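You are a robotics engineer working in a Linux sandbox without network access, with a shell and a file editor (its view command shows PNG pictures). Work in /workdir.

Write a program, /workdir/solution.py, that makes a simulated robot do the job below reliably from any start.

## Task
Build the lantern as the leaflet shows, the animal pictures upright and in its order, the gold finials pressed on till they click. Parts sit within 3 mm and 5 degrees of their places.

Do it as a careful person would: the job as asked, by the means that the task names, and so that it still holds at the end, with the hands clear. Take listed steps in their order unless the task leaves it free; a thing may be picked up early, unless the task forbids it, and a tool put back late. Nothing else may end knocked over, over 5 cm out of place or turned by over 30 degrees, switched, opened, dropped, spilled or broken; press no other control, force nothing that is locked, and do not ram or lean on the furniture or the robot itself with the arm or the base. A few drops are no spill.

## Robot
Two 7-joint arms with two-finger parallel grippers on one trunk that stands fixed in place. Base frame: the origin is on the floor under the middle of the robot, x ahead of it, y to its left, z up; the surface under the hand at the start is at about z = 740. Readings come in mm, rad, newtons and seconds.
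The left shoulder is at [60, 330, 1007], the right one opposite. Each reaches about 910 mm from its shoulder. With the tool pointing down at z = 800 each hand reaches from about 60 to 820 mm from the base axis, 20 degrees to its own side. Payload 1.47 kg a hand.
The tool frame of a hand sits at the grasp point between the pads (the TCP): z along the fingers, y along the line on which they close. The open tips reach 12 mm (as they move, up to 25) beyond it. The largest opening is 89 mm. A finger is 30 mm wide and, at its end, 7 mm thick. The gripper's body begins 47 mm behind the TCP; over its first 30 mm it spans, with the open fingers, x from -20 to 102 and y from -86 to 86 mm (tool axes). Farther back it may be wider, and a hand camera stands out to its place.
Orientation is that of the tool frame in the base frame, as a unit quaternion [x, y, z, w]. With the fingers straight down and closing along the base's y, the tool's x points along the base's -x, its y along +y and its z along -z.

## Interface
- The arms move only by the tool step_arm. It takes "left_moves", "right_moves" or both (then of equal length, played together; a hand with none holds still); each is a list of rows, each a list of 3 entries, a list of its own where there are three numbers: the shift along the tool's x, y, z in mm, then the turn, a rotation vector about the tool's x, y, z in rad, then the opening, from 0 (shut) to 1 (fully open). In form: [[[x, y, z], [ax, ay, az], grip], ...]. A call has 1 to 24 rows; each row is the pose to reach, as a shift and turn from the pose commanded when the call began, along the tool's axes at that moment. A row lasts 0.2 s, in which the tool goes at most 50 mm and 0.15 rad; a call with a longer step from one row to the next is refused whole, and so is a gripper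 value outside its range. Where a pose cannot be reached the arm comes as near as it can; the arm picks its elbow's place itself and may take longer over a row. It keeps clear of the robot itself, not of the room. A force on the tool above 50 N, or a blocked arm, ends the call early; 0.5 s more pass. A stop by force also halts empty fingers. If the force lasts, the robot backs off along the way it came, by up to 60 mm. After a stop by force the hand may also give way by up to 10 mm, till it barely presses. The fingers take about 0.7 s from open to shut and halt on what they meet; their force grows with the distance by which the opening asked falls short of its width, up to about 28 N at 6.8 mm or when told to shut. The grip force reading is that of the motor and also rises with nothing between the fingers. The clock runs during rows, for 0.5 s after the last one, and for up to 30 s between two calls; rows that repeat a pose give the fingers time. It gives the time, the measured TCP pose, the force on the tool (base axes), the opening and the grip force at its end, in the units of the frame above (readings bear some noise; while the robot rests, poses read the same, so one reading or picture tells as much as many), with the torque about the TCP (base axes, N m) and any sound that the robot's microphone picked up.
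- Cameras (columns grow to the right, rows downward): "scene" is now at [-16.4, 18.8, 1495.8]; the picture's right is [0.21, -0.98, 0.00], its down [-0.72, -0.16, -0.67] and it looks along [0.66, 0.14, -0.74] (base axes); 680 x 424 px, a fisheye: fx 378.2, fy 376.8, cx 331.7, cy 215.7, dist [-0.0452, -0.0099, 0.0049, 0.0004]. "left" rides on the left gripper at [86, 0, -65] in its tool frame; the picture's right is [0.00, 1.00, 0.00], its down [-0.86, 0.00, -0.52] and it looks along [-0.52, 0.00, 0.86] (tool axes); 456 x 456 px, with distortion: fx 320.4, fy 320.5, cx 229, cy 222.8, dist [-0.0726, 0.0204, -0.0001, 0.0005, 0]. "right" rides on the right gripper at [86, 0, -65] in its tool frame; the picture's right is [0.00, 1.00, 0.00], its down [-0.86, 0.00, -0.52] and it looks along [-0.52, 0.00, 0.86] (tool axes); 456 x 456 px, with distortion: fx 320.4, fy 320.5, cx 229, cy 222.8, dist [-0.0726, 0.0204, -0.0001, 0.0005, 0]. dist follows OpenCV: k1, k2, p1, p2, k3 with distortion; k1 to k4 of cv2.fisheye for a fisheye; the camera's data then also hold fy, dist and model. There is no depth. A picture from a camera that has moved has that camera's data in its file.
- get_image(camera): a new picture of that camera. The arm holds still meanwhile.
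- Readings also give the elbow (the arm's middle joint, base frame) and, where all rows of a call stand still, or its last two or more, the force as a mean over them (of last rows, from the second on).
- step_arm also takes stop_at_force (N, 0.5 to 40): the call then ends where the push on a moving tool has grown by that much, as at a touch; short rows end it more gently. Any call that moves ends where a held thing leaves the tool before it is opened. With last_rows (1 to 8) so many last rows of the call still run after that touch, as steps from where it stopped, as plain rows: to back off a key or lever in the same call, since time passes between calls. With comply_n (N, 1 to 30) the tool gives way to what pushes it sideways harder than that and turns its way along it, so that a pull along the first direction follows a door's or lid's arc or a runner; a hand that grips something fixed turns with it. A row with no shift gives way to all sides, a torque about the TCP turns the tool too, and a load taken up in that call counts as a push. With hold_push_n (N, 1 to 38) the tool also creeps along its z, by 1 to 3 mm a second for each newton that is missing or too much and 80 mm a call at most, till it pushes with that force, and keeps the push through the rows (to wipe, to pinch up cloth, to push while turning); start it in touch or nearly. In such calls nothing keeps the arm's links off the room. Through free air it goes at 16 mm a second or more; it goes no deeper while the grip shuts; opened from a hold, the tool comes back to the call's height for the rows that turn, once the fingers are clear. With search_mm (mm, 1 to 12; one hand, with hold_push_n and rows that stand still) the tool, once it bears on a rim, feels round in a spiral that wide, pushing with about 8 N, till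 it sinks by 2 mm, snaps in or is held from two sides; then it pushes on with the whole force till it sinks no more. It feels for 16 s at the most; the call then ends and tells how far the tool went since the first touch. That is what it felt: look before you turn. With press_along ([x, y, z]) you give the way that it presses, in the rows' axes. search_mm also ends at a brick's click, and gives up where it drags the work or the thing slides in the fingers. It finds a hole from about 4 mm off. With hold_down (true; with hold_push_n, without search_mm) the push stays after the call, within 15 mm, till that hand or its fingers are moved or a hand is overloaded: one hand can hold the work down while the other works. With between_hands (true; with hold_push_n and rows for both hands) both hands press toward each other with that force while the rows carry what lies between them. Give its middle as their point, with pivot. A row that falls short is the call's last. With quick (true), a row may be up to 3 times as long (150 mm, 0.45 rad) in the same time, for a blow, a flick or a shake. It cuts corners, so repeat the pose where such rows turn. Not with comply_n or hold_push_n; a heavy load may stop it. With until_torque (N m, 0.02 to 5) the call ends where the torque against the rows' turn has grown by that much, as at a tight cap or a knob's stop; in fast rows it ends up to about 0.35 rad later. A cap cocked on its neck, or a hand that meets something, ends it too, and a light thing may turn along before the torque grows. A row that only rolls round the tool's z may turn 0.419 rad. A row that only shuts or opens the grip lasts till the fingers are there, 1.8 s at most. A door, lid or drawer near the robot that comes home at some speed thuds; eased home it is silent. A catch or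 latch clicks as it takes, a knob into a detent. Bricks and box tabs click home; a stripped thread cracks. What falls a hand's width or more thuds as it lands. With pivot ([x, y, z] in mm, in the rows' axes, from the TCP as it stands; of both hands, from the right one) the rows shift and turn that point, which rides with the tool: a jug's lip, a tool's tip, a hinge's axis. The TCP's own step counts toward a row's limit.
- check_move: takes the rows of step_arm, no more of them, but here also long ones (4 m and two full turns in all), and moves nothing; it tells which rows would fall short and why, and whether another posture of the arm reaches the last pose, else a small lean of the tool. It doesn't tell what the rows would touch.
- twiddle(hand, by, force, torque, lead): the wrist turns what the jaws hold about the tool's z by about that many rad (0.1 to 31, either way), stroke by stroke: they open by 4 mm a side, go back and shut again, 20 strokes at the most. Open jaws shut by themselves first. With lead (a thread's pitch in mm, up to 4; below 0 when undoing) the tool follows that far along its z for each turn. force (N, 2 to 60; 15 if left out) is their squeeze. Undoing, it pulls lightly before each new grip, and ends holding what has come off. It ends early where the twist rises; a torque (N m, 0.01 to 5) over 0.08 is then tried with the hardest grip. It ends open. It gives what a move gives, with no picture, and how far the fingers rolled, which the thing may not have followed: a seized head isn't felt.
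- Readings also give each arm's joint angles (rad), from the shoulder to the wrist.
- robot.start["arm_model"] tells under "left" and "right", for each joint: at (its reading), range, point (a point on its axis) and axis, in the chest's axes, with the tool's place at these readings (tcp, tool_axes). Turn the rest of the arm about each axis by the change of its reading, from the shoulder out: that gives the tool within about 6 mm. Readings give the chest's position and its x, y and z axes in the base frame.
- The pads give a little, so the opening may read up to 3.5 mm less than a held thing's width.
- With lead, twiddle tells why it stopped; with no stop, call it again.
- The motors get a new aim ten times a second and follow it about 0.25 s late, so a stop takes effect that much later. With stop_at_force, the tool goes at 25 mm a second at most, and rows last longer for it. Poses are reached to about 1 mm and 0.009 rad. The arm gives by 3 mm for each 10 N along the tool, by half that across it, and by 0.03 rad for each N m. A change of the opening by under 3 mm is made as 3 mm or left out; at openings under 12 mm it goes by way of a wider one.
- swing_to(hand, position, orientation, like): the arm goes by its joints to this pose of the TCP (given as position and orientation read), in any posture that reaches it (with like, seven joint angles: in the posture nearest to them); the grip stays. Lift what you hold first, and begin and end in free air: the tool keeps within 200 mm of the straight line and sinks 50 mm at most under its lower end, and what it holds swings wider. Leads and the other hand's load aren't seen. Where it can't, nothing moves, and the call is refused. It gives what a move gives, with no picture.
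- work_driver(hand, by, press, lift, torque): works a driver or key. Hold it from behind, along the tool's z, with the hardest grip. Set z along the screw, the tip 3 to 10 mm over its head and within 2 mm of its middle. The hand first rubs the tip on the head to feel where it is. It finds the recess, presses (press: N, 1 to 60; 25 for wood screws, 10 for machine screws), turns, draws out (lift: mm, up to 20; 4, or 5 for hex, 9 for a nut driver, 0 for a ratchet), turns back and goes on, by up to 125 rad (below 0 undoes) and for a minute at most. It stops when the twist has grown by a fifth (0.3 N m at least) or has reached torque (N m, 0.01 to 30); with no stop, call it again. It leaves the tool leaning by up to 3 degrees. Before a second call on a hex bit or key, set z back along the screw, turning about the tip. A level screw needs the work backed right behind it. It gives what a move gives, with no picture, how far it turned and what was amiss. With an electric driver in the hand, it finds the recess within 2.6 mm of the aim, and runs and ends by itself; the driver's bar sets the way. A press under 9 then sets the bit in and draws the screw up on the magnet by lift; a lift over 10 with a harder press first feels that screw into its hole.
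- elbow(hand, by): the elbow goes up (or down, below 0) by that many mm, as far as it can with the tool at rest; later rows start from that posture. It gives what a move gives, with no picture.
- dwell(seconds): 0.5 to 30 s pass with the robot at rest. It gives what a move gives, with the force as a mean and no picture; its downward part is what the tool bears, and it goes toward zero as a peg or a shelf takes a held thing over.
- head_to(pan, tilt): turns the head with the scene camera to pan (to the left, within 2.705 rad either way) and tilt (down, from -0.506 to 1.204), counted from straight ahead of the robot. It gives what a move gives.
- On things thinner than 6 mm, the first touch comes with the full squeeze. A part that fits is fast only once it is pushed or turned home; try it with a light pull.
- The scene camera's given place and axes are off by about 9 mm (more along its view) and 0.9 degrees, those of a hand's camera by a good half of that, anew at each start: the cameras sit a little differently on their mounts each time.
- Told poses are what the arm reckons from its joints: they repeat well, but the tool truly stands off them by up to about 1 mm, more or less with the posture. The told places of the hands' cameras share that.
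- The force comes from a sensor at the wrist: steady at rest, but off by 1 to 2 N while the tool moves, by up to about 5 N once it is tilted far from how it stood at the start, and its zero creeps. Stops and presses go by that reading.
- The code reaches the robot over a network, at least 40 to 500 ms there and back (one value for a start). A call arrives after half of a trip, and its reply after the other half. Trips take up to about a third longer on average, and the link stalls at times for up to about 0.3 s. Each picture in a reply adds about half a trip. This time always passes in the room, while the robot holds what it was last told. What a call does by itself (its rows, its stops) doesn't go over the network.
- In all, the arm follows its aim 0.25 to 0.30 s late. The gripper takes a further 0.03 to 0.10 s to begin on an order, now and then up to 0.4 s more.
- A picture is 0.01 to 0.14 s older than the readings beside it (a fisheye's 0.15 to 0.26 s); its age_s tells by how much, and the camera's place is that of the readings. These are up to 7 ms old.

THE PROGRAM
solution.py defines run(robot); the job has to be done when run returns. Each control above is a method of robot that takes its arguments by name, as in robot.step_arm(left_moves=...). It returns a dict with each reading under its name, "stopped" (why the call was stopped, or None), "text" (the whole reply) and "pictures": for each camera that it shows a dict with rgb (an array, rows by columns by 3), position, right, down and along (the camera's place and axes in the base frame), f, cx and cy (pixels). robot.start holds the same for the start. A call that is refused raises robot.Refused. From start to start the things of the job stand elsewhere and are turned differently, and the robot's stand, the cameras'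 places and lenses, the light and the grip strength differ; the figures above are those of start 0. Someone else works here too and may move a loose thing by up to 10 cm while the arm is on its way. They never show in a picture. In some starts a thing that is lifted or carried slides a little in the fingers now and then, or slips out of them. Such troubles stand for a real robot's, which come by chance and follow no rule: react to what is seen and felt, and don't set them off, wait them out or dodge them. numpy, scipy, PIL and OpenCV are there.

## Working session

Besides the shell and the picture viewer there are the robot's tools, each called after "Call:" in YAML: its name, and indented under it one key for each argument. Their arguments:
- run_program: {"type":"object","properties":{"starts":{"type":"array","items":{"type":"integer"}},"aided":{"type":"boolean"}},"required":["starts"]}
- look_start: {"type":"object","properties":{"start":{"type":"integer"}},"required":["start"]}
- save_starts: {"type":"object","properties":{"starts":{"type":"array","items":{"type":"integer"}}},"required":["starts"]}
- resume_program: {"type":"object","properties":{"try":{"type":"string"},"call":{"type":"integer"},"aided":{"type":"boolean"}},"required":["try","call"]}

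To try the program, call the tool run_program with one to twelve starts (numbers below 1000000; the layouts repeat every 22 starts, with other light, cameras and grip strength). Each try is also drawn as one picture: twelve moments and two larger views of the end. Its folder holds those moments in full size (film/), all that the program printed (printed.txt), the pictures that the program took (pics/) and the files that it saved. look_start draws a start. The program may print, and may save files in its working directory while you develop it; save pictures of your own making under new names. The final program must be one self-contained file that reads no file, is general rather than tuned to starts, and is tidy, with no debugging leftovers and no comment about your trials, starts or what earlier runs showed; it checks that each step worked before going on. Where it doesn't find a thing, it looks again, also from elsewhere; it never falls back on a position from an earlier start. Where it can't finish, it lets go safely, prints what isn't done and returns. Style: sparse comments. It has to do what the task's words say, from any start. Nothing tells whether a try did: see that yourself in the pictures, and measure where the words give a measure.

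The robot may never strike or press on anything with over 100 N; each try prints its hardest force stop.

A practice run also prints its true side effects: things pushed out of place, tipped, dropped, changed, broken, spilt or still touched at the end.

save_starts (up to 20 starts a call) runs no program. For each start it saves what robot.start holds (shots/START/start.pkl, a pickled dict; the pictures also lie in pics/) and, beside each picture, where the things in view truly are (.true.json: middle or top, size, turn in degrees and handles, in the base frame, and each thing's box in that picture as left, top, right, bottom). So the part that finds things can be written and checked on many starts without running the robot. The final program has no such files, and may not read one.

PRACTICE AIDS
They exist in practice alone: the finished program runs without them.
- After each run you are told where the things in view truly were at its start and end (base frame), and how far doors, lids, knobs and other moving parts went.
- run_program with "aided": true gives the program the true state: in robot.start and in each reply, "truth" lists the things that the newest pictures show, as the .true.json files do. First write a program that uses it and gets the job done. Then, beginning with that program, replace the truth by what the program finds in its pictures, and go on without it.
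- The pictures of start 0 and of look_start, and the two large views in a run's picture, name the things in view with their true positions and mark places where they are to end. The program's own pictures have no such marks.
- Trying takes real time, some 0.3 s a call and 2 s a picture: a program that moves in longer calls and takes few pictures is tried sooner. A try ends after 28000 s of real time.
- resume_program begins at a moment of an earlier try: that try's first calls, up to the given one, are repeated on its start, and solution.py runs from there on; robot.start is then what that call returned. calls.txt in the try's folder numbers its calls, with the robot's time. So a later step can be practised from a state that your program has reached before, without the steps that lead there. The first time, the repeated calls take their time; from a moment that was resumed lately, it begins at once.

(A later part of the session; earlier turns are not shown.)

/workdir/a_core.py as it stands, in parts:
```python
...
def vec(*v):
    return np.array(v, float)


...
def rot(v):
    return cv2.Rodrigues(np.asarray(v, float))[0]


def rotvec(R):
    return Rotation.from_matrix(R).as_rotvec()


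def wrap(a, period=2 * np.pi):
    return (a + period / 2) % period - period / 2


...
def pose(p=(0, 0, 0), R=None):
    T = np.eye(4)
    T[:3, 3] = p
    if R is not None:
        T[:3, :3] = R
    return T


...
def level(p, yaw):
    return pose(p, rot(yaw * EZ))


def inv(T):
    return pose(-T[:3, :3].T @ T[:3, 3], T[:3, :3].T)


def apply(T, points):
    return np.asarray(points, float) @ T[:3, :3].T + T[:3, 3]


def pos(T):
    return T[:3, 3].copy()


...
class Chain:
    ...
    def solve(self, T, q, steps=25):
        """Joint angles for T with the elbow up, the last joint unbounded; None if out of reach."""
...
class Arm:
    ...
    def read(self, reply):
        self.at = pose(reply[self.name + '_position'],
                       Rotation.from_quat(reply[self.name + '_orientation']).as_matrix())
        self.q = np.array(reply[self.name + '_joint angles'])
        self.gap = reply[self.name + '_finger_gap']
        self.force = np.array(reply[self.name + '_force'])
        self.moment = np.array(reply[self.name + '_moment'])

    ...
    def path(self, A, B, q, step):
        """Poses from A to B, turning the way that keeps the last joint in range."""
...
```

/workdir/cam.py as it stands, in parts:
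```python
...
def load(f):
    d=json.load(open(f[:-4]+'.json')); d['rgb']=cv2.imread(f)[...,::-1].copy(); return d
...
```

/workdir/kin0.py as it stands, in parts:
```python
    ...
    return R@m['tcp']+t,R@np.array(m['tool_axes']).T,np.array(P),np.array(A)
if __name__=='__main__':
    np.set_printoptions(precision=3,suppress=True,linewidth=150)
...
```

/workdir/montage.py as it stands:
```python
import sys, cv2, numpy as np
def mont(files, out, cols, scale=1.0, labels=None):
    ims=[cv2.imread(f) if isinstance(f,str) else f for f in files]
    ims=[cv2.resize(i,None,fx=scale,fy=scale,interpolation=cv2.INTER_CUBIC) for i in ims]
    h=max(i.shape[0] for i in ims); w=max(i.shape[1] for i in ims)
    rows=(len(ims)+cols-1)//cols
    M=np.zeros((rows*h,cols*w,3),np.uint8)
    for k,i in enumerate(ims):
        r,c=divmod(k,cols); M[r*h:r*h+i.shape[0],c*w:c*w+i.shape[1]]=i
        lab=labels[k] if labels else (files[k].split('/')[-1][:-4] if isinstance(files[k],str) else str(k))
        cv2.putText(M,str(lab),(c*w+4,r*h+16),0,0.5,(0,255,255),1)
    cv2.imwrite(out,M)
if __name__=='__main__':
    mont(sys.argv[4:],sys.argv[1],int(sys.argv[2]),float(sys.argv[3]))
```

Call:
run_program:
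  starts: [0]

```text
start 0: the program ran to its end; ended at 60 s after 40 calls; force stops 0; side effects: none; picture: runs/008_start0/film.png
truly, at the start (base frame, mm): electric candle middle [666.0, 199.0, 778.0], turned 113.0 degrees; grooved post middle [693.0, 441.0, 828.0], turned -85.0 degrees; grooved post middle [698.0, 391.0, 828.0], turned -85.0 degrees; grooved post middle [702.0, 341.0, 828.0], turned -85.0 degrees; grooved post middle [707.0, 292.0, 828.0], turned -85.0 degrees; rabbit pane middle [625.0, 685.0, 794.0], turned -79.0 degrees; fret rail middle [475.0, -93.0, 751.0], turned 3.0 degrees; dog pane middle [648.0, 567.0, 794.0], turned -79.0 degrees; fret rail middle [477.0, -202.0, 751.0], turned 171.0 degrees; cat pane middle [605.0, -45.0, 794.0], turned -93.0 degrees; fret rail middle [617.0, -308.0, 751.0], turned 125.0 degrees; bear pane middle [599.0, -165.0, 794.0], turned -93.0 degrees; fret rail middle [493.0, -8.0, 751.0], turned 175.0 degrees; top frame middle [483.0, 436.0, 761.0], turned -99.0 degrees; lantern roof middle [396.0, 673.0, 770.0], turned 4.0 degrees; gold finial middle [413.0, 271.0, 749.0], turned -57.0 degrees
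truly, at the end (base frame, mm): electric candle middle [666.0, 199.0, 778.0], turned 113.0 degrees; grooved post middle [693.0, 441.0, 828.0], turned -85.0 degrees; grooved post middle [698.0, 391.0, 828.0], turned -85.0 degrees; grooved post middle [702.0, 341.0, 828.0], turned -85.0 degrees; grooved post middle [707.0, 292.0, 828.0], turned -85.0 degrees; rabbit pane middle [625.0, 685.0, 794.0], turned -79.0 degrees; fret rail middle [475.0, -93.0, 751.0], turned 3.0 degrees; dog pane middle [648.0, 567.0, 794.0], turned -79.0 degrees; fret rail middle [477.0, -202.0, 751.0], turned 171.0 degrees; cat pane middle [605.0, -45.0, 794.0], turned -93.0 degrees; fret rail middle [493.0, -8.0, 751.0], turned 175.0 degrees; top frame middle [483.0, 436.0, 761.0], turned -99.0 degrees; lantern roof middle [396.0, 673.0, 770.0], turned 4.0 degrees; gold finial middle [413.0, 271.0, 749.0], turned -57.0 degrees; gold finial middle [620.0, 87.0, 749.0], turned 1.0 degrees; gold finial middle [765.0, 121.0, 749.0], turned 119.0 degrees
dict_keys(['stopped', 'text', 'taken', 'pictures'])
base 210 0 [509.4  191.49 901.81] [ 0.3   0.08 -0.    2.15  0.    0.92 -2.32] [ 1.06  0.11 -0.77  2.15  0.09  0.92 -2.39]
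base 210 -20 [485.57 177.73 870.02] [ 0.46 -0.02 -0.03  2.43 -0.53  0.58 -1.77] [ 1.15 -0.02 -0.72  2.43 -0.56  0.6  -1.75]
base 260 0 [532.27 175.48 901.81] [ 0.32  0.16 -0.    2.04  0.    0.94 -1.43] [ 1.08  0.22 -0.81  2.05  0.2   0.95 -1.58]
base 260 -20 [527.49 148.38 870.02] [ 0.55  0.3  -0.06  1.96 -0.37  1.03 -1.03] [ 1.23  0.41 -0.81  1.97 -0.05  0.99 -1.26]
base 310 0 [559.23 182.7  901.81] [ 0.29  0.23 -0.    1.94  0.    0.96 -0.59] [ 1.09  0.36 -0.89  1.93  0.34  1.01 -0.82]
base 310 20 [532.7  214.31 934.59] [ 0.14 -0.07  0.03  2.31  0.37  0.67 -0.97] [ 1.14 -0.13 -0.96  2.32  0.2   0.64 -0.84]
base 0 0 [571.02 208.   901.81] [ 0.23  0.25 -0.    1.92  0.    0.97  0.23] [ 1.11  0.42 -0.99  1.91  0.41  1.03 -0.04]
base 0 20 [529.76 208.   934.59] [ 0.29 -0.11 -0.01  2.38 -0.18  0.54  0.42] [ 1.42 -0.25 -1.12  2.36 -0.56  0.62  0.69]
base 50 0 [559.23 233.3  901.81] [ 0.19  0.2  -0.    1.99  0.    0.95  1.06] [ 1.22  0.43 -1.14  1.97  0.45  1.04  0.75]
base 50 20 [532.7  201.69 934.59] [ 0.43  0.03 -0.05  2.15 -0.43  0.9   1.52] [ 1.85  0.45 -1.57  2.17  0.17  0.83  1.09]
base 100 0 [532.27 240.52 901.81] [ 0.19  0.11 -0.    2.11  0.    0.93  1.93] [ 1.45  0.47 -1.38  2.08  0.53  1.04  1.54]
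base 100 -20 [527.49 267.62 870.02] [-0.05  0.11  0.06  2.25  0.49  0.78  1.41] [ 1.17  0.3  -1.22  2.21  0.81  0.94  1.19]
base 135 0 [514.65 231.35 901.81] [ 0.21  0.06 -0.    2.17  0.    0.91  2.57] [ 1.59  0.55 -1.52  2.13  0.63  1.08  2.11]
base 135 -20 [495.19 250.81 870.02] [ 0.12 -0.08  0.01  2.53  0.49  0.46  2.08] [ 1.9   0.33 -1.78  2.48  0.96  0.67  1.75]
skip base 150 -25 None
base 180 -30 [399.69 208.   891.75] [ 1.24  0.5  -0.12  1.7  -0.59  0.81 -1.62] [ 0.75  0.55  0.48  1.66 -0.92  0.97 -1.46]
base 270 -30 [538.    69.69 891.75] [0.47 0.42 0.13 1.83 0.61 0.69 1.72] [0.46 0.42 0.15 1.83 0.6  0.67 1.73]
base 200 -40 [390.14 154.18 865.89] [ 1.15  0.31 -0.13  2.11 -1.21  0.41 -1.38] [ 0.81  0.32  0.24  2.1  -1.32  0.5  -1.33]
skip base 120 -10 None
```

```bash
cd /workdir; head -1 runs/008*/printed.txt; python3 - <<'E'
import pickle,numpy as np,glob
from montage import *
exec(open('a_core.py').read())
np.set_printoptions(precision=2,suppress=True,linewidth=150)
log=pickle.load(open(sorted(glob.glob('runs/*/log.pkl'))[-1],'rb'))
for l in log:
    c=l['pic']; C=pose(c['position'],np.c_[c['right'],c['down'],c['along']]); M=inv(l['at'])@C
    print(l['hand'],pos(M),np.degrees(Rotation.from_matrix(M[:3,:3]).as_euler('zyx')), 'base-frame diff',l['at'][:3,:3]@(pos(M)-[86,0,-65.2]))
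mont([l['pic']['rgb'][::-1,::-1,::-1].copy() for l in log],'pics/m1.png',6,0.6)
E
```

```text
dict_keys(['stopped', 'text', 'taken', 'pictures'])
left [ 87.04  -0.06 -65.42] [ 90.12 -31.26   0.08] base-frame diff [-0.88 -0.57  0.22]
left [ 86.87   0.6  -65.55] [ 90.15 -31.1    0.07] base-frame diff [-1.11  0.05  0.03]
left [ 86.48   0.36 -65.27] [ 89.94 -31.2   -0.13] base-frame diff [-0.44 -0.41  0.07]
left [ 87.36   0.64 -65.56] [ 90.19 -31.11   0.14] base-frame diff [-0.87 -1.27 -0.13]
left [ 86.09   0.56 -65.22] [ 90.15 -31.13   0.21] base-frame diff [-0.37 -0.43  0.02]
left [ 86.62   1.1  -65.22] [ 90.32 -30.94   0.57] base-frame diff [-0.48 -1.15  0.22]
left [ 86.03   0.38 -65.53] [ 90.14 -31.14   0.17] base-frame diff [ 0.03 -0.37  0.33]
left [ 86.01   0.22 -65.16] [ 90.08 -31.2    0.13] base-frame diff [ 0.02 -0.22 -0.03]
left [ 85.78  -0.21 -65.24] [ 90.06 -31.     0.09] base-frame diff [-0.3  -0.03  0.04]
left [ 85.44   0.37 -65.9 ] [ 90.21 -31.01   0.1 ] base-frame diff [-0.2  -0.83  0.47]
left [ 86.62  -1.22 -65.25] [ 89.63 -31.01  -0.15] base-frame diff [-1.31  0.4   0.05]
left [ 85.86  -0.77 -65.21] [ 89.92 -31.04  -0.09] base-frame diff [-0.73 -0.27  0.05]
left [ 86.46  -1.19 -64.74] [ 90.02 -31.17  -0.11] base-frame diff [-1.17 -0.52 -0.46]
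left [ 86.01  -0.81 -65.72] [ 89.98 -31.03   0.04] base-frame diff [-0.71 -0.43  0.49]
right [ 86.24  -1.17 -65.87] [ 90.1  -31.2   -0.04] base-frame diff [-0.54 -1.16  0.46]
right [ 87.33   0.15 -66.19] [ 89.9  -31.14  -0.05] base-frame diff [-0.16 -1.65  0.19]
right [ 86.43  -0.92 -66.2 ] [ 90.22 -31.2    0.06] base-frame diff [-0.6  -1.19  0.49]
```

```bash
cd /workdir; python3 - <<'E'
import pickle,numpy as np,glob
from montage import *
log=pickle.load(open(sorted(glob.glob('runs/*/log.pkl'))[-1],'rb'))
I=[(255*(l['pic']['rgb'][::-1,::-1,::-1]/255.)**0.6).astype(np.uint8) for l in log]
mont([I[k][90:400,60:400] for k in (0,3,5,6,7,9,13,15)],'pics/m1.png',4,1.45)
E
```

```text
(no output)
```

View /workdir/pics/m1.png

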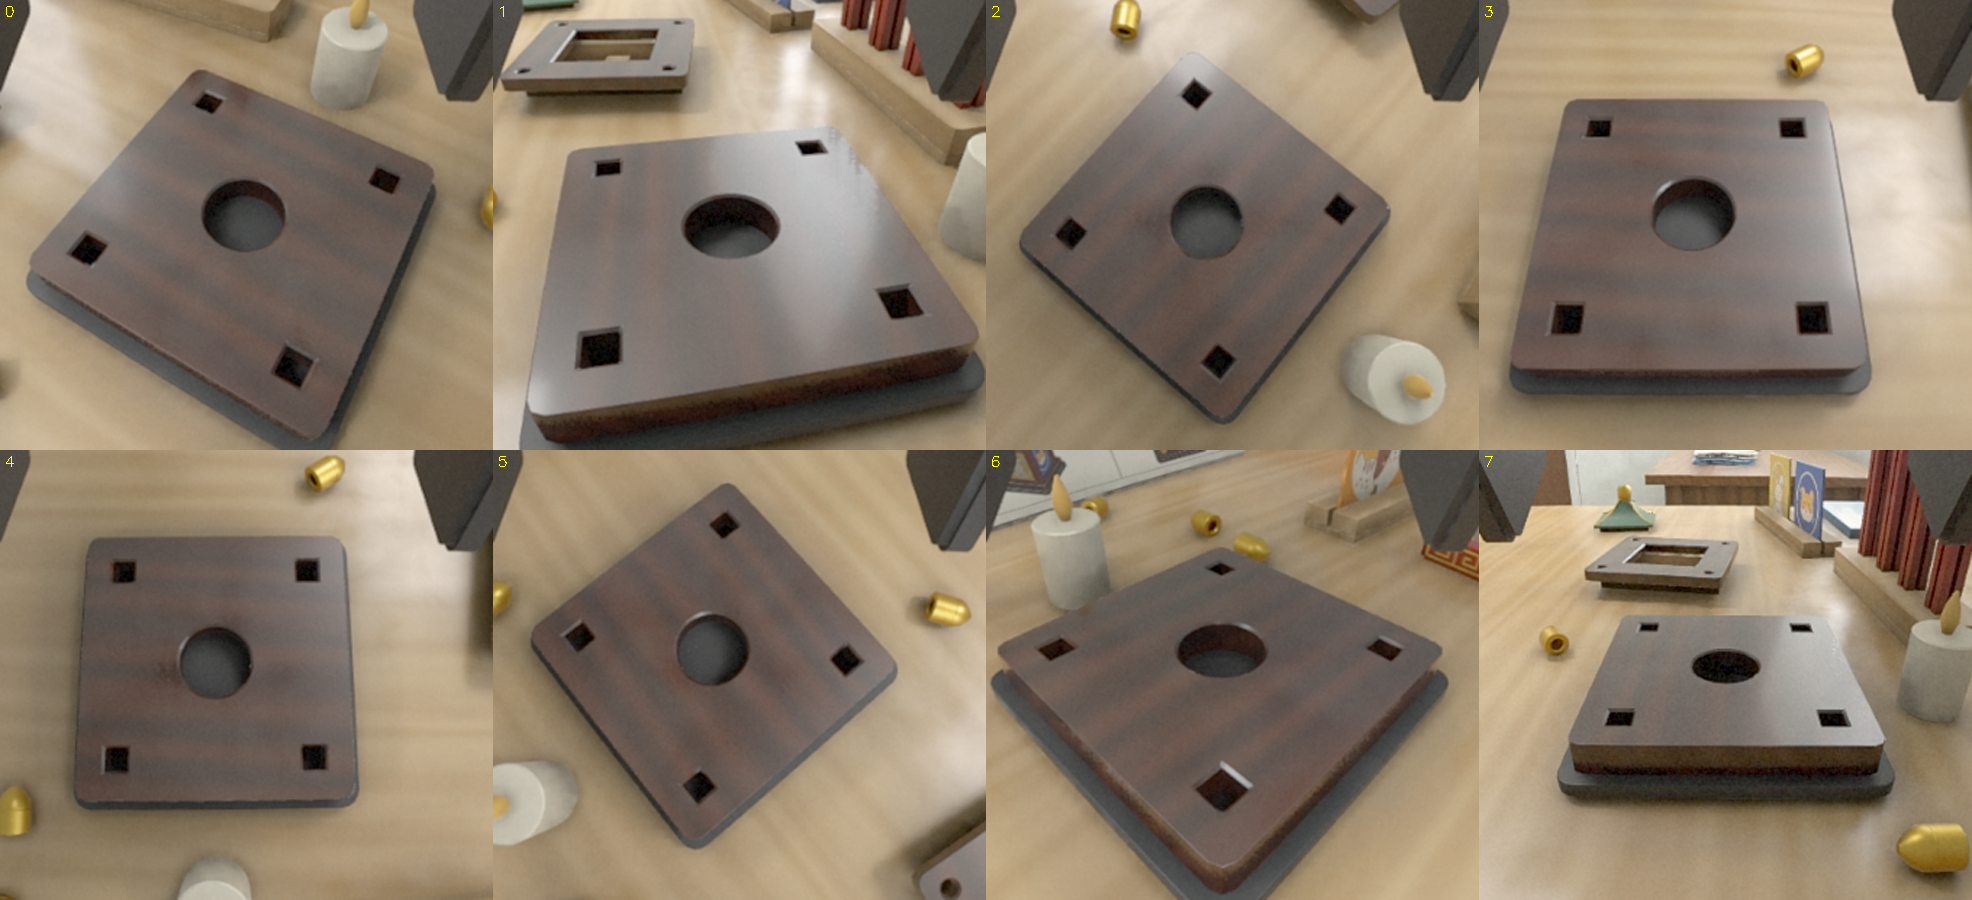

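```bash
cd /workdir; cat > b_vision.py <<'E'


# ---------------------------------------------------------------- pictures

def hue_band(hsv, centre, width):
    return np.clip(1.5 - np.abs(wrap(hsv[..., 0] - centre, 360)) / width, 0, 1)


class View:
    """A picture, with the pose its camera was told to have and a correction to it."""

    def __init__(self, picture, fix=None):
        self.rgb = np.asarray(picture['rgb'], np.float32)
        axes = np.column_stack([picture['right'], picture['down'], picture['along']])
        self.told = pose(picture['position'], rot(rotvec(axes)))
        self.T = self.told if fix is None else self.told @ fix
        self.focal = vec(picture['f'], picture.get('fy', picture['f']))
        self.centre = vec(picture['cx'], picture['cy'])
        self.dist = np.r_[picture.get('dist', []), np.zeros(5)][:5]
        self.fisheye = picture.get('model') == 'fisheye'
        self.size = self.rgb.shape[1::-1]
        self.blind = np.zeros(self.rgb.shape[:2], np.uint8)
        self.channels = {}

    def pixels(self, P):
        """Pixels of points given in the camera's frame."""
        xy = P[:, :2] / np.maximum(P[:, 2:], 1.0)
        r2 = (xy ** 2).sum(1, keepdims=True) + 1e-12
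        k = self.dist
        if self.fisheye:
            t2 = np.arctan(np.sqrt(r2)) ** 2
            xy = xy * np.sqrt(t2 / r2) * (1 + t2 * (k[0] + t2 * (k[1] + t2 * (k[2] + t2 * k[3]))))
        else:
            r2 = np.minimum(r2, 1.5)
            xy = (xy * (1 + r2 * (k[0] + r2 * (k[1] + r2 * k[4])) + 2 * (k[2] * xy[:, 1:] + k[3] * xy[:, :1]))
                  + r2 * vec(k[3], k[2]))
        return xy * self.focal + self.centre

    def project(self, points):
        return self.pixels(apply(inv(self.T), np.reshape(points, (-1, 3))))

    def rays(self, uv):
        K = np.array([[self.focal[0], 0, self.centre[0]], [0, self.focal[1], self.centre[1]], [0, 0, 1]])
        uv = np.array(uv, float).reshape(-1, 1, 2)
        xy = cv2.fisheye.undistortPoints(uv, K, self.dist[:4]) if self.fisheye else cv2.undistortPoints(uv, K, self.dist)
        return np.c_[xy.reshape(-1, 2), np.ones(len(uv))] @ self.T[:3, :3].T

    def on_level(self, uv, z):
        d = self.rays(uv)
        return pos(self.T) + d * (z - self.T[2, 3]) / np.minimum(d[:, 2:], -1e-3)

    def inside(self, uv, margin=0):
        return ((uv >= margin) & (uv <= np.array(self.size) - 1 - margin)).all(-1)

    def paint(self, M, shape, canvas=None):
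        """Mask of a shape whose pose in the camera's frame is M."""
        canvas = np.zeros_like(self.blind) if canvas is None else canvas
        for solid in shape.solids:
            P = apply(M, shape.points[solid])
            if P[:, 2].min() > 5:
                corners = cv2.convexHull(np.clip(self.pixels(P) * 8, -3e4, 3e4).astype(np.int32))
                cv2.fillConvexPoly(canvas, corners, 1, shift=3)
        return canvas

    def cover(self, things, grow=3):
        """Mask of things given as (shape, pose in the base frame)."""
        canvas = np.zeros_like(self.blind)
        for shape, T in things:
            self.paint(inv(self.T) @ T, shape, canvas)
        return cv2.dilate(canvas, np.ones((2 * grow + 1,) * 2, np.uint8))

    def channel(self, name):
        """A picture that is near 1 on things of that colour and near 0 on the table."""
        if name not in self.channels:
            self.channels[name] = self.compute(name).astype(np.float32)
        return self.channels[name]

    def compute(self, name):
        r, g, b = cv2.GaussianBlur(self.rgb, (0, 0), 0.7).transpose(2, 0, 1)
        light = (r + g + b) / 3
        if name == 'dark':
            return 1.3 - 1.3 * light / 110
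        if name == 'hole':
            return -np.log(light + 12)
        if name == 'red':
            return ((r - g) / (r + g + 10) - 0.15) / 0.33
        raise KeyError(name)


class Shape:
    """Convex solids whose outline is looked for, and rims of holes in faces that look up."""

    def __init__(self, colour, solids, rims=(), rim_colour='hole'):
        self.colour, self.rim_colour = colour, rim_colour
        groups = [np.asarray(g, float) for g in list(solids) + list(rims)]
        self.points = np.vstack(groups)
        ends = np.cumsum([0] + [len(g) for g in groups])
        index = [np.arange(a, b) for a, b in zip(ends, ends[1:])]
        self.solids, self.rims = index[:len(solids)], index[len(solids):]


def box(x, y, z):
    return np.array([(a, b, c) for a in x for b in y for c in z], float)


def lathe(profile, sides=32):
    t = (np.arange(sides) + 0.5) * 2 * np.pi / sides
    return np.vstack([np.c_[r * np.cos(t), r * np.sin(t), np.full(sides, z)] for r, z in profile])


def square(half, z):
    return np.array([(half, half, z), (-half, half, z), (-half, -half, z), (half, -half, z)], float)


def rounded(half, radius, levels):
    t = np.linspace(0, np.pi / 2, 6)
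    arc = np.c_[np.cos(t), np.sin(t)] * radius + half - radius
    ring = np.vstack([arc * s for s in ((1, 1), (-1, 1), (-1, -1), (1, -1))])
    return np.vstack([np.c_[ring, np.full(len(ring), z)] for z in levels])


def along_loop(view, P, loop, spacing):
    """Evenly spaced points of a closed loop: their two corners, blend and outward pixel normal."""
    uv = view.pixels(P[loop])
    edge = np.roll(uv, -1, 0) - uv
    length = np.hypot(*edge.T) + 1e-9
    ends = np.cumsum(length)
    count = int(min(ends[-1] / spacing, 600))
    at = (np.arange(count) + 0.5) * ends[-1] / max(count, 1)
    k = np.searchsorted(ends, at)
    part = 1 - (ends[k] - at) / length[k]
    a, b = loop[k], np.roll(loop, -1)[k]
    blend = part * P[a, 2] / (part * P[a, 2] + (1 - part) * P[b, 2])
    side = np.sign((uv[:, 0] * edge[:, 1] - uv[:, 1] * edge[:, 0]).sum())
    return a, b, blend, side * np.c_[edge[k, 1], -edge[k, 0]] / length[k, None]


def find_edges(image, uv, normal, reach):
    """Where along each normal the image falls most steeply, and by how much."""
    steps = np.arange(-reach - 1.5, reach + 1.6, 0.5)
    side = np.c_[-normal[:, 1], normal[:, 0]]
    profile = 0
    for k in (-1, 0, 1):
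        at = ((uv + k * side)[:, None] + normal[:, None] * steps[None, :, None]).astype(np.float32)
        profile = profile + cv2.remap(image, at[..., 0], at[..., 1], cv2.INTER_CUBIC,
                                      borderMode=cv2.BORDER_REPLICATE) / 3
    fall, steps = profile[:, :-4] - profile[:, 4:], steps[2:-2]
    peak = (fall[:, 1:-1] >= fall[:, :-2]) & (fall[:, 1:-1] >= fall[:, 2:])
    k = np.argmax(peak * fall[:, 1:-1] * np.exp(-0.5 * (steps[1:-1] / reach) ** 2), 1) + 1
    rows = np.arange(len(uv))
    a, b, c = fall[rows, k - 1], fall[rows, k], fall[rows, k + 1]
    return steps[k] + 0.25 * np.clip((a - c) / np.minimum(a - 2 * b + c, -1e-6), -1, 1), b * peak[rows, k - 1]


class Edges:
    """The edges of a shape that a view should show, and where they were found."""

    def __init__(self, view, M, shape, hidden, reach):
        P = apply(M, shape.points)
        own = view.paint(M, shape)
        loops = [(s[cv2.convexHull((P[s, :2] / P[s, 2:]).astype(np.float32), returnPoints=False).ravel()], True)
                 for s in shape.solids if P[s, 2].min() > 5]
        loops += [(r, False) for r in shape.rims if P[r, 2].min() > 5]
        found = [np.zeros((0, 8))]
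        for loop, outer in loops:
            a, b, blend, normal = along_loop(view, P, loop, 2.0)
            uv = view.pixels(P[a] + (P[b] - P[a]) * blend[:, None])
            keep = np.flatnonzero(view.inside(uv, 5))
            u, v = np.rint(uv[keep] + 2.0 * outer * normal[keep]).astype(int).T
            keep = keep[(view.blind[v, u] | hidden[v, u] | own[v, u] * outer) == 0]
            if len(keep):
                image = view.channel(shape.colour if outer else shape.rim_colour)
                offset, strength = find_edges(image, uv[keep], normal[keep], reach)
                place = (uv[keep] * normal[keep]).sum(1) + offset
                found.append(np.c_[a[keep], b[keep], blend[keep], normal[keep], place, strength, np.full(len(keep), outer)])
        found = np.vstack(found)
        self.a, self.b = found[:, :2].T.astype(int)
        self.blend, self.normal, self.place = found[:, 2:3], found[:, 3:5], found[:, 5]
        self.weight = np.clip((found[:, 6] - 0.06) / 0.14, 0, 1) * (0.5 + 0.5 * found[:, 7])

    def errors(self, view, M, shape):
        points = shape.points[self.a] + (shape.points[self.b] - shape.points[self.a]) * self.blend
        return (view.pixels(apply(M, points)) * self.normal).sum(1) - self.place


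class Fit:
    """Adjusts x, zero beforehand give or take sigma, till the shapes of scene(x) lie on the pictures' edges.

    scene(x) lists (view, shape's pose in the camera's frame, shape, mask of what hides it).
    """

    def __init__(self, scene, sigma, reaches=(10, 7, 5, 3, 2, 2)):
        sigma = np.asarray(sigma, float)
        x = np.zeros(len(sigma))
        for reach in reaches:
            edges = [Edges(*term, reach) for term in scene(x * sigma)]
            weight = np.concatenate([e.weight for e in edges])

            def errors(y):
                return np.concatenate([e.errors(*term[:3]) for e, term in zip(edges, scene(y * sigma))])

            e = errors(x)
            J = np.column_stack([(errors(x + 0.01 * d) - e) / 0.01 for d in np.eye(len(x))])
            dx = np.zeros(len(x))
            for scale in (0.7 * reach, 0.4 * reach, 0.2 * reach, 0.2 * reach):
                w = weight / (1 + ((e + J @ dx) / scale) ** 2) ** 2
                H = J.T @ (J * w[:, None]) + np.eye(len(x))
                dx = -np.linalg.solve(H, J.T @ (w * e) + x)
            x += dx
        self.x = x * sigma
        self.spread = np.sqrt(np.diag(np.linalg.inv(H))) * sigma
        good = (np.abs(e + J @ dx) < 1.0) & (weight > 0.1)
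        self.count = int(good.sum())
        self.score = self.count / max(len(good), 20)
        self.edges, self.residual = edges, e + J @ dx


def nudge(x):
    return pose(x[:3], rot(x[3:6]))
E
cat > dev.py <<'E'
import pickle,glob,sys,os,json
import numpy as np
from montage import mont
for f in ('a_core.py','b_vision.py','c_models.py'):
    if os.path.exists('/workdir/'+f): exec(open('/workdir/'+f).read())
np.set_printoptions(precision=2,suppress=True,linewidth=170)
def draw(view,M,shape,hidden=None,zoom=3,pad=20,gamma=0.7,reach=3,crop=True):
    hidden=np.zeros_like(view.blind) if hidden is None else hidden
    e=Edges(view,M,shape,hidden,reach)
    pts=shape.points[e.a]+(shape.points[e.b]-shape.points[e.a])*e.blend
    uv=view.pixels(apply(M,pts)); r=e.errors(view,M,shape)
    im=(255*(np.clip(view.rgb[...,::-1],0,255)/255)**gamma).astype(np.uint8)
    im=cv2.resize(im,None,fx=zoom,fy=zoom,interpolation=cv2.INTER_CUBIC)
    for p,d,w in zip(uv,r,e.weight):
        c=(0,255,0) if abs(d)<0.5 and w>0.1 else (0,255,255) if abs(d)<1 and w>0.1 else (255,0,255)
        cv2.circle(im,tuple(np.rint((p+0.5)*zoom-0.5).astype(int)),0 if zoom<3 else 1,c,-1)
    if crop and len(uv):
        a=np.maximum((uv.min(0)-pad)*zoom,0).astype(int); b=((uv.max(0)+pad)*zoom).astype(int)
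        im=im[a[1]:b[1],a[0]:b[0]]
    return im[::-1,::-1].copy() if not view.fisheye else im
def picfile(f):
    d=json.load(open(f[:-4]+'.json')); d['rgb']=cv2.imread(f)[...,::-1].copy(); return d
E
cat > t_base.py <<'E'
from dev import *
log=[l for l in pickle.load(open('runs/008_start0/log.pkl','rb')) if l['hand']=='left']
p0=vec(74,8,30,80,10,10,52,6.5,20.5)
def base_shape(p):
    return Shape('dark',[rounded(p[0],p[1],(p[5],p[2])),rounded(p[3],p[4],(0,p[5]))],
        [square(p[7],p[2]-1)+(a*p[6],b*p[6],0) for a in(-1,1) for b in (-1,1)])
MOUNT=pose((86,0,-65.2),Rotation.from_euler('zyx',[90,-31.15,0],degrees=True).as_matrix())
for mode in ('told','tool'):
    V=[View(l['pic']) for l in log]
    for v,l in zip(V,log):
        if mode=='tool': v.told=l['at']@MOUNT
        v.blind[290:,:100]=1; v.blind[290:,340:]=1
    def scene(x):
        B=level(vec(538,208,740)+x[6:9],x[9]); S=base_shape(p0+x[10:])
        return [(v,inv(v.told@nudge(x))@B,S,v.blind) for v in V]
    f=Fit(scene,[5,5,5,.01,.01,.01,5,5,3,.05]+[3]*9,(20,15,10,7,5,3,2,2,2))
    print(mode,f.x[:3],np.degrees(f.x[3:6]),f.x[6:9],np.degrees(f.x[9]),p0+f.x[10:],f.score,np.median(abs(f.residual))); print(f.spread)
    for t in scene(f.x):
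        g=Fit(lambda x:[(t[0],t[1]@nudge(x),t[2],t[3])],[3,3,3,1e-6,1e-6,.02],(3,2,2)); print('  ',g.x[:3],np.degrees(g.x[5]).round(2),round(g.score,2),end='')
    print()
    if mode=='told': mont([draw(*t,zoom=2) for t in scene(f.x)[3:9:2]],'pics/m1.png',3)
E
python3 t_base.py
```

```text
told [-3.51  1.05  9.93] [ 0.2  -0.58 -0.14] [ 1.79 -8.31  3.47] 0.19597310662125578 [72.95  7.09 24.98 79.85 10.25  7.08 52.01  5.97 20.5 ] 0.8565548965016342 0.24526120912558633
[0.14 0.19 0.58 0.   0.   0.   0.02 0.03 0.21 0.   0.2  0.26 0.19 0.22 0.15 0.23 0.15 0.04 3.  ]
   [-0.05 -0.06  0.21] 0.01 0.98   [-0.13  0.3   0.12] 0.05 0.89   [-0.05  0.13  0.28] -0.02 0.7   [ 0.1  -0.29  0.16] -0.17 0.68   [ 0.07 -0.24  0.2 ] -0.07 0.81   [ 0.01  0.12 -0.15] -0.06 0.97   [0.43 0.05 0.38] -0.08 0.64   [-0.08  0.01 -0.01] 0.01 0.79   [ 0.1   0.01 -0.24] -0.01 0.98   [ 0.05  0.21 -0.2 ] -0.03 0.9   [ 0.15 -0.33 -0.24] -0.05 0.96   [ 0.1  -0.21 -0.35] 0.02 0.89   [-0.   -0.25 -0.14] -0.03 0.97   [-0.   -0.21 -0.11] 0.02 0.86
tool [-3.62  1.    7.45] [ 0.26 -0.62  0.  ] [ 2.22 -8.34  2.77] 0.0436568326879144 [73.65  7.07 25.81 80.57  9.85  7.69 52.61  6.01 20.5 ] 0.7493615468807004 0.43860411266545607
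[0.17 0.24 0.7  0.   0.   0.   0.03 0.04 0.25 0.   0.24 0.3  0.22 0.26 0.18 0.25 0.18 0.05 3.  ]
   [-0.37  0.08 -0.3 ] 0.1 0.97   [ 0.34 -0.02  0.16] 0.18 0.91   [ 0.5  -0.21  0.05] -0.04 0.69   [0.19 0.63 0.37] 0.03 0.68   [-0.12 -0.58  0.31] 0.01 0.79   [-2.03  0.27 -0.31] 0.09 0.94   [ 0.34 -0.01  0.09] 0.02 0.64   [ 0.08 -0.14 -0.04] 0.06 0.77   [ 0.04 -0.22  0.15] 0.04 0.98   [-0.26  0.64 -0.55] 0.14 0.9   [ 0.28 -1.07  0.05] -0.37 0.97   [-0.16 -0.03 -0.12] -0.06 0.9   [-0.12  0.09  0.29] 0.02 0.98   [ 0.15  0.27 -0.28] 0.04 0.88
```

View /workdir/pics/m1.png

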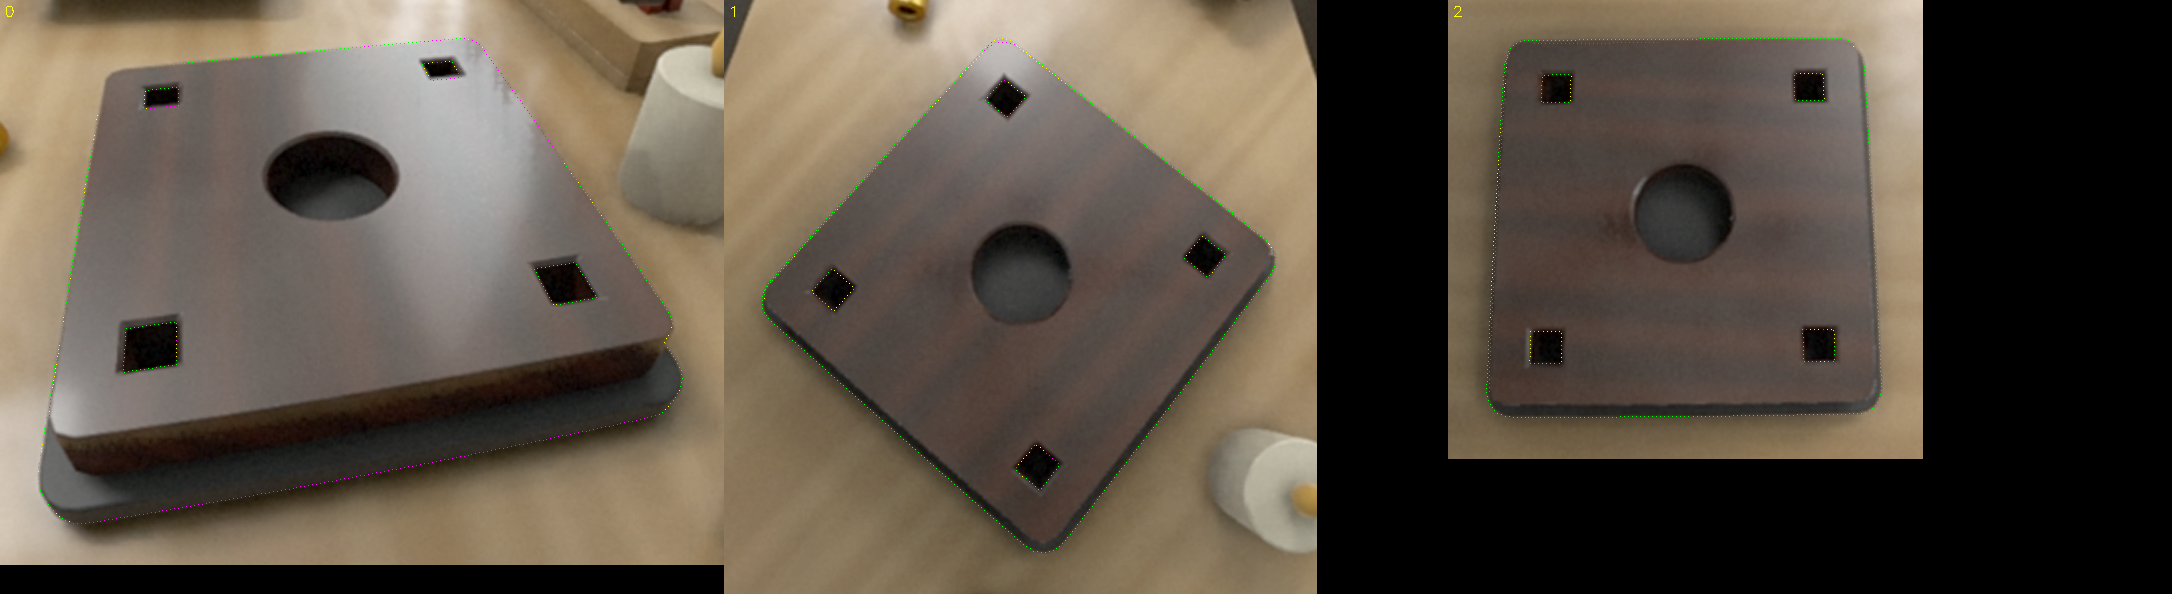

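```bash
cd /workdir; cat > t_rect.py <<'E'
from dev import *
def rect(v,z=740,res=2.5,x0=1200,x1=150,y0=900,y1=-700):
    X,Y=np.meshgrid(np.arange(x0,x1,-res),np.arange(y0,y1,-res),indexing='ij')
    uv=v.project(np.c_[X.ravel(),Y.ravel(),np.full(X.size,z)]).reshape(*X.shape,2).astype(np.float32)
    im=cv2.remap(v.rgb,uv[...,0],uv[...,1],cv2.INTER_LINEAR)
    im=(255*(np.clip(im[...,::-1],0,255)/255)**0.8).astype(np.uint8).copy()
    for x in range(200,1200,200): cv2.line(im,(0,int((x0-x)/res)),(2000,int((x0-x)/res)),(255,255,0),1); cv2.putText(im,str(x),(0,int((x0-x)/res)),0,.4,(0,255,255))
    for y in range(-600,900,200): cv2.line(im,(int((y0-y)/res),0),(int((y0-y)/res),2000),(255,255,0),1); cv2.putText(im,str(y),(int((y0-y)/res),410),0,.4,(0,255,255))
    return im
if __name__=='__main__':
    S=(0,5,9,14,16,21)
    mont([rect(View(picfile(f'shots/{s}/pics/000_scene.png'))) for s in S],'pics/m1.png',3,1,S)
E
python3 t_rect.py
```

```text
(no output)
```

View /workdir/pics/m1.png

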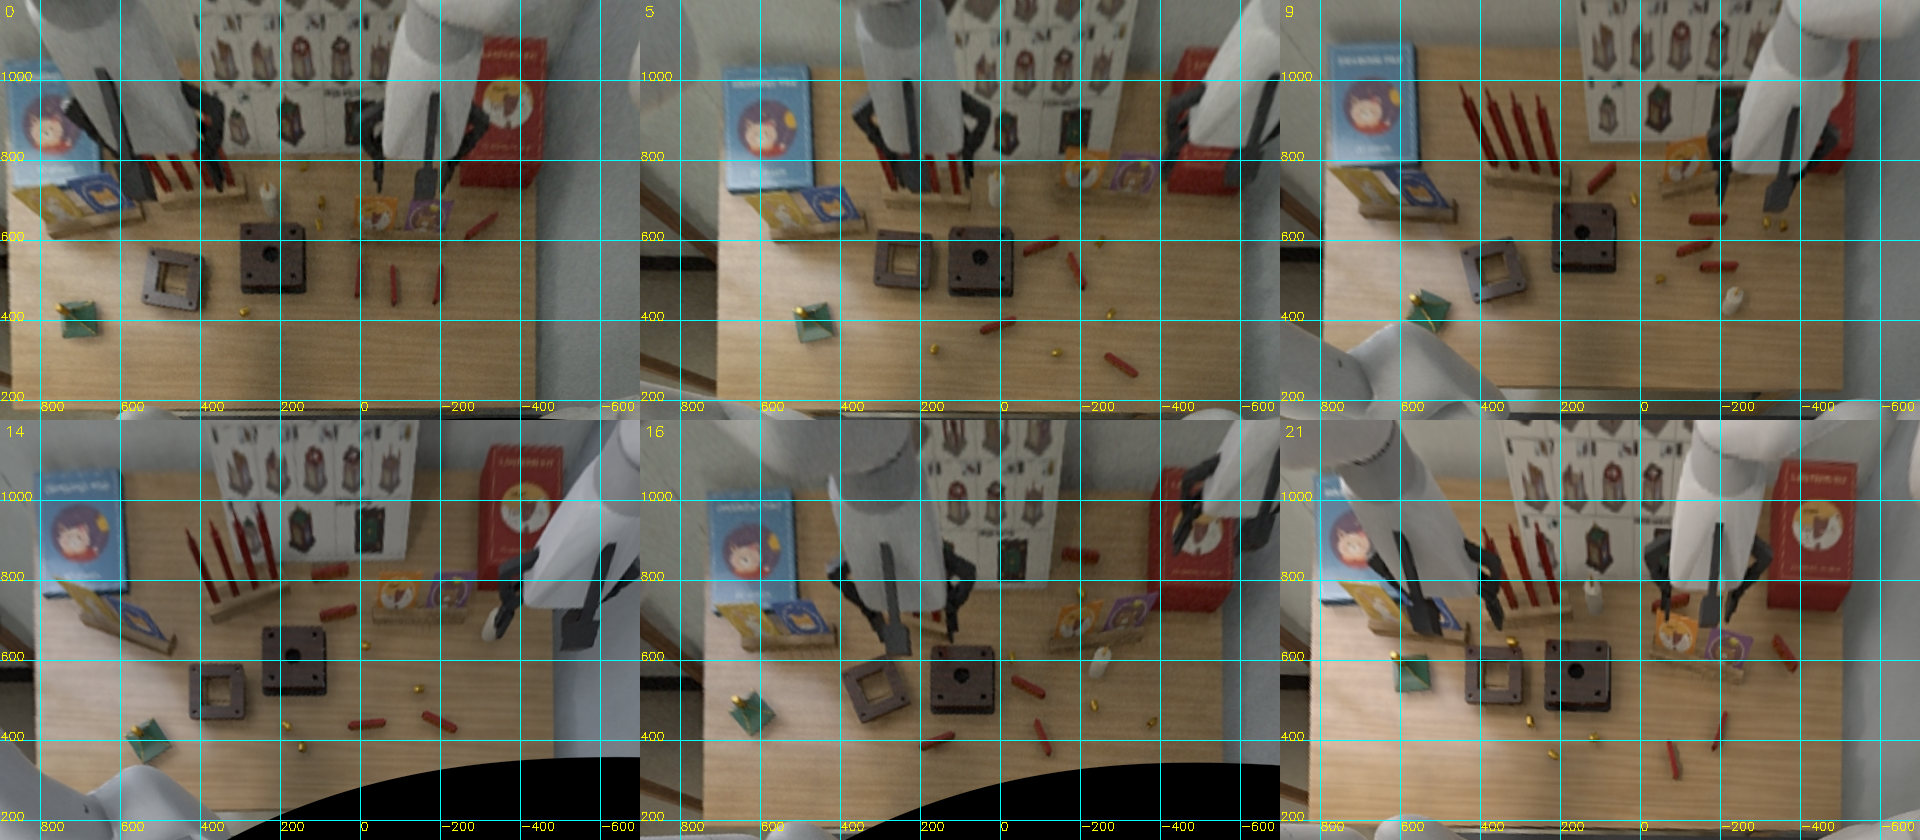

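```bash
cd /workdir; cat > t_col.py <<'E'
from dev import *
import matplotlib; matplotlib.use('Agg')
E
python3 t_col.py 2>&1 | tail -1; cat > t_col.py <<'E'
from dev import *
def feats(rgb):
    r,g,b=np.moveaxis(np.log(rgb+6),-1,0); return np.stack([r-g,g-b,(r+g+b)/3],-1)
ims=[]
for s,c in ((0,'scene'),(14,'scene'),(18,'scene'),(13,'left'),(4,'right'),(20,'right')):
    v=View(picfile(f'shots/{s}/pics/000_{c}.png'))
    rgb=cv2.GaussianBlur(v.rgb,(0,0),0.7)
    if c=='scene': rgb=rgb[100:424,90:590]
    else: rgb=np.pad(rgb[::-1,::-1][60:384],((0,0),(0,44),(0,0)))
    F=feats(rgb)
    a=np.clip((F[...,0]+0.3)/1.3,0,1)*255; b=np.clip((F[...,1]+0.3)/1.7,0,1)*255
    ims+=[rgb[...,::-1].astype(np.uint8),cv2.applyColorMap(a.astype(np.uint8),cv2.COLORMAP_TURBO),cv2.applyColorMap(b.astype(np.uint8),cv2.COLORMAP_TURBO)]
mont(ims,'pics/m1.png',3,0.9)
E
python3 t_col.py; python3 -c "
from dev import *
v=View(picfile('shots/0/pics/000_scene.png'))
for uv in ((590,50),(556,180)):
    d=v.rays([uv])[0]; p=pos(v.T)
    for x in (1050,1100,1150): print(p+d*(x-p[0])/d[0])
v=View(picfile('shots/14/pics/000_scene.png'))
for uv in ((633,50),(588,215)):
    d=v.rays([uv])[0]; p=pos(v.T)
    for x in (1100,1150): print(p+d*(x-p[0])/d[0])
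"
```

```text
ModuleNotFoundError: No module named 'matplotlib'
[1050.   -539.97 1222.73]
[1100.   -566.17 1209.92]
[1150.   -592.37 1197.12]
[1050.   -601.33  694.19]
[1100.   -630.41  656.61]
[1150.   -659.48  619.02]
[1100.   -501.25 1445.91]
[1150.   -525.27 1443.  ]
[1100.   -527.52  834.32]
[1150.   -552.72  803.91]
```

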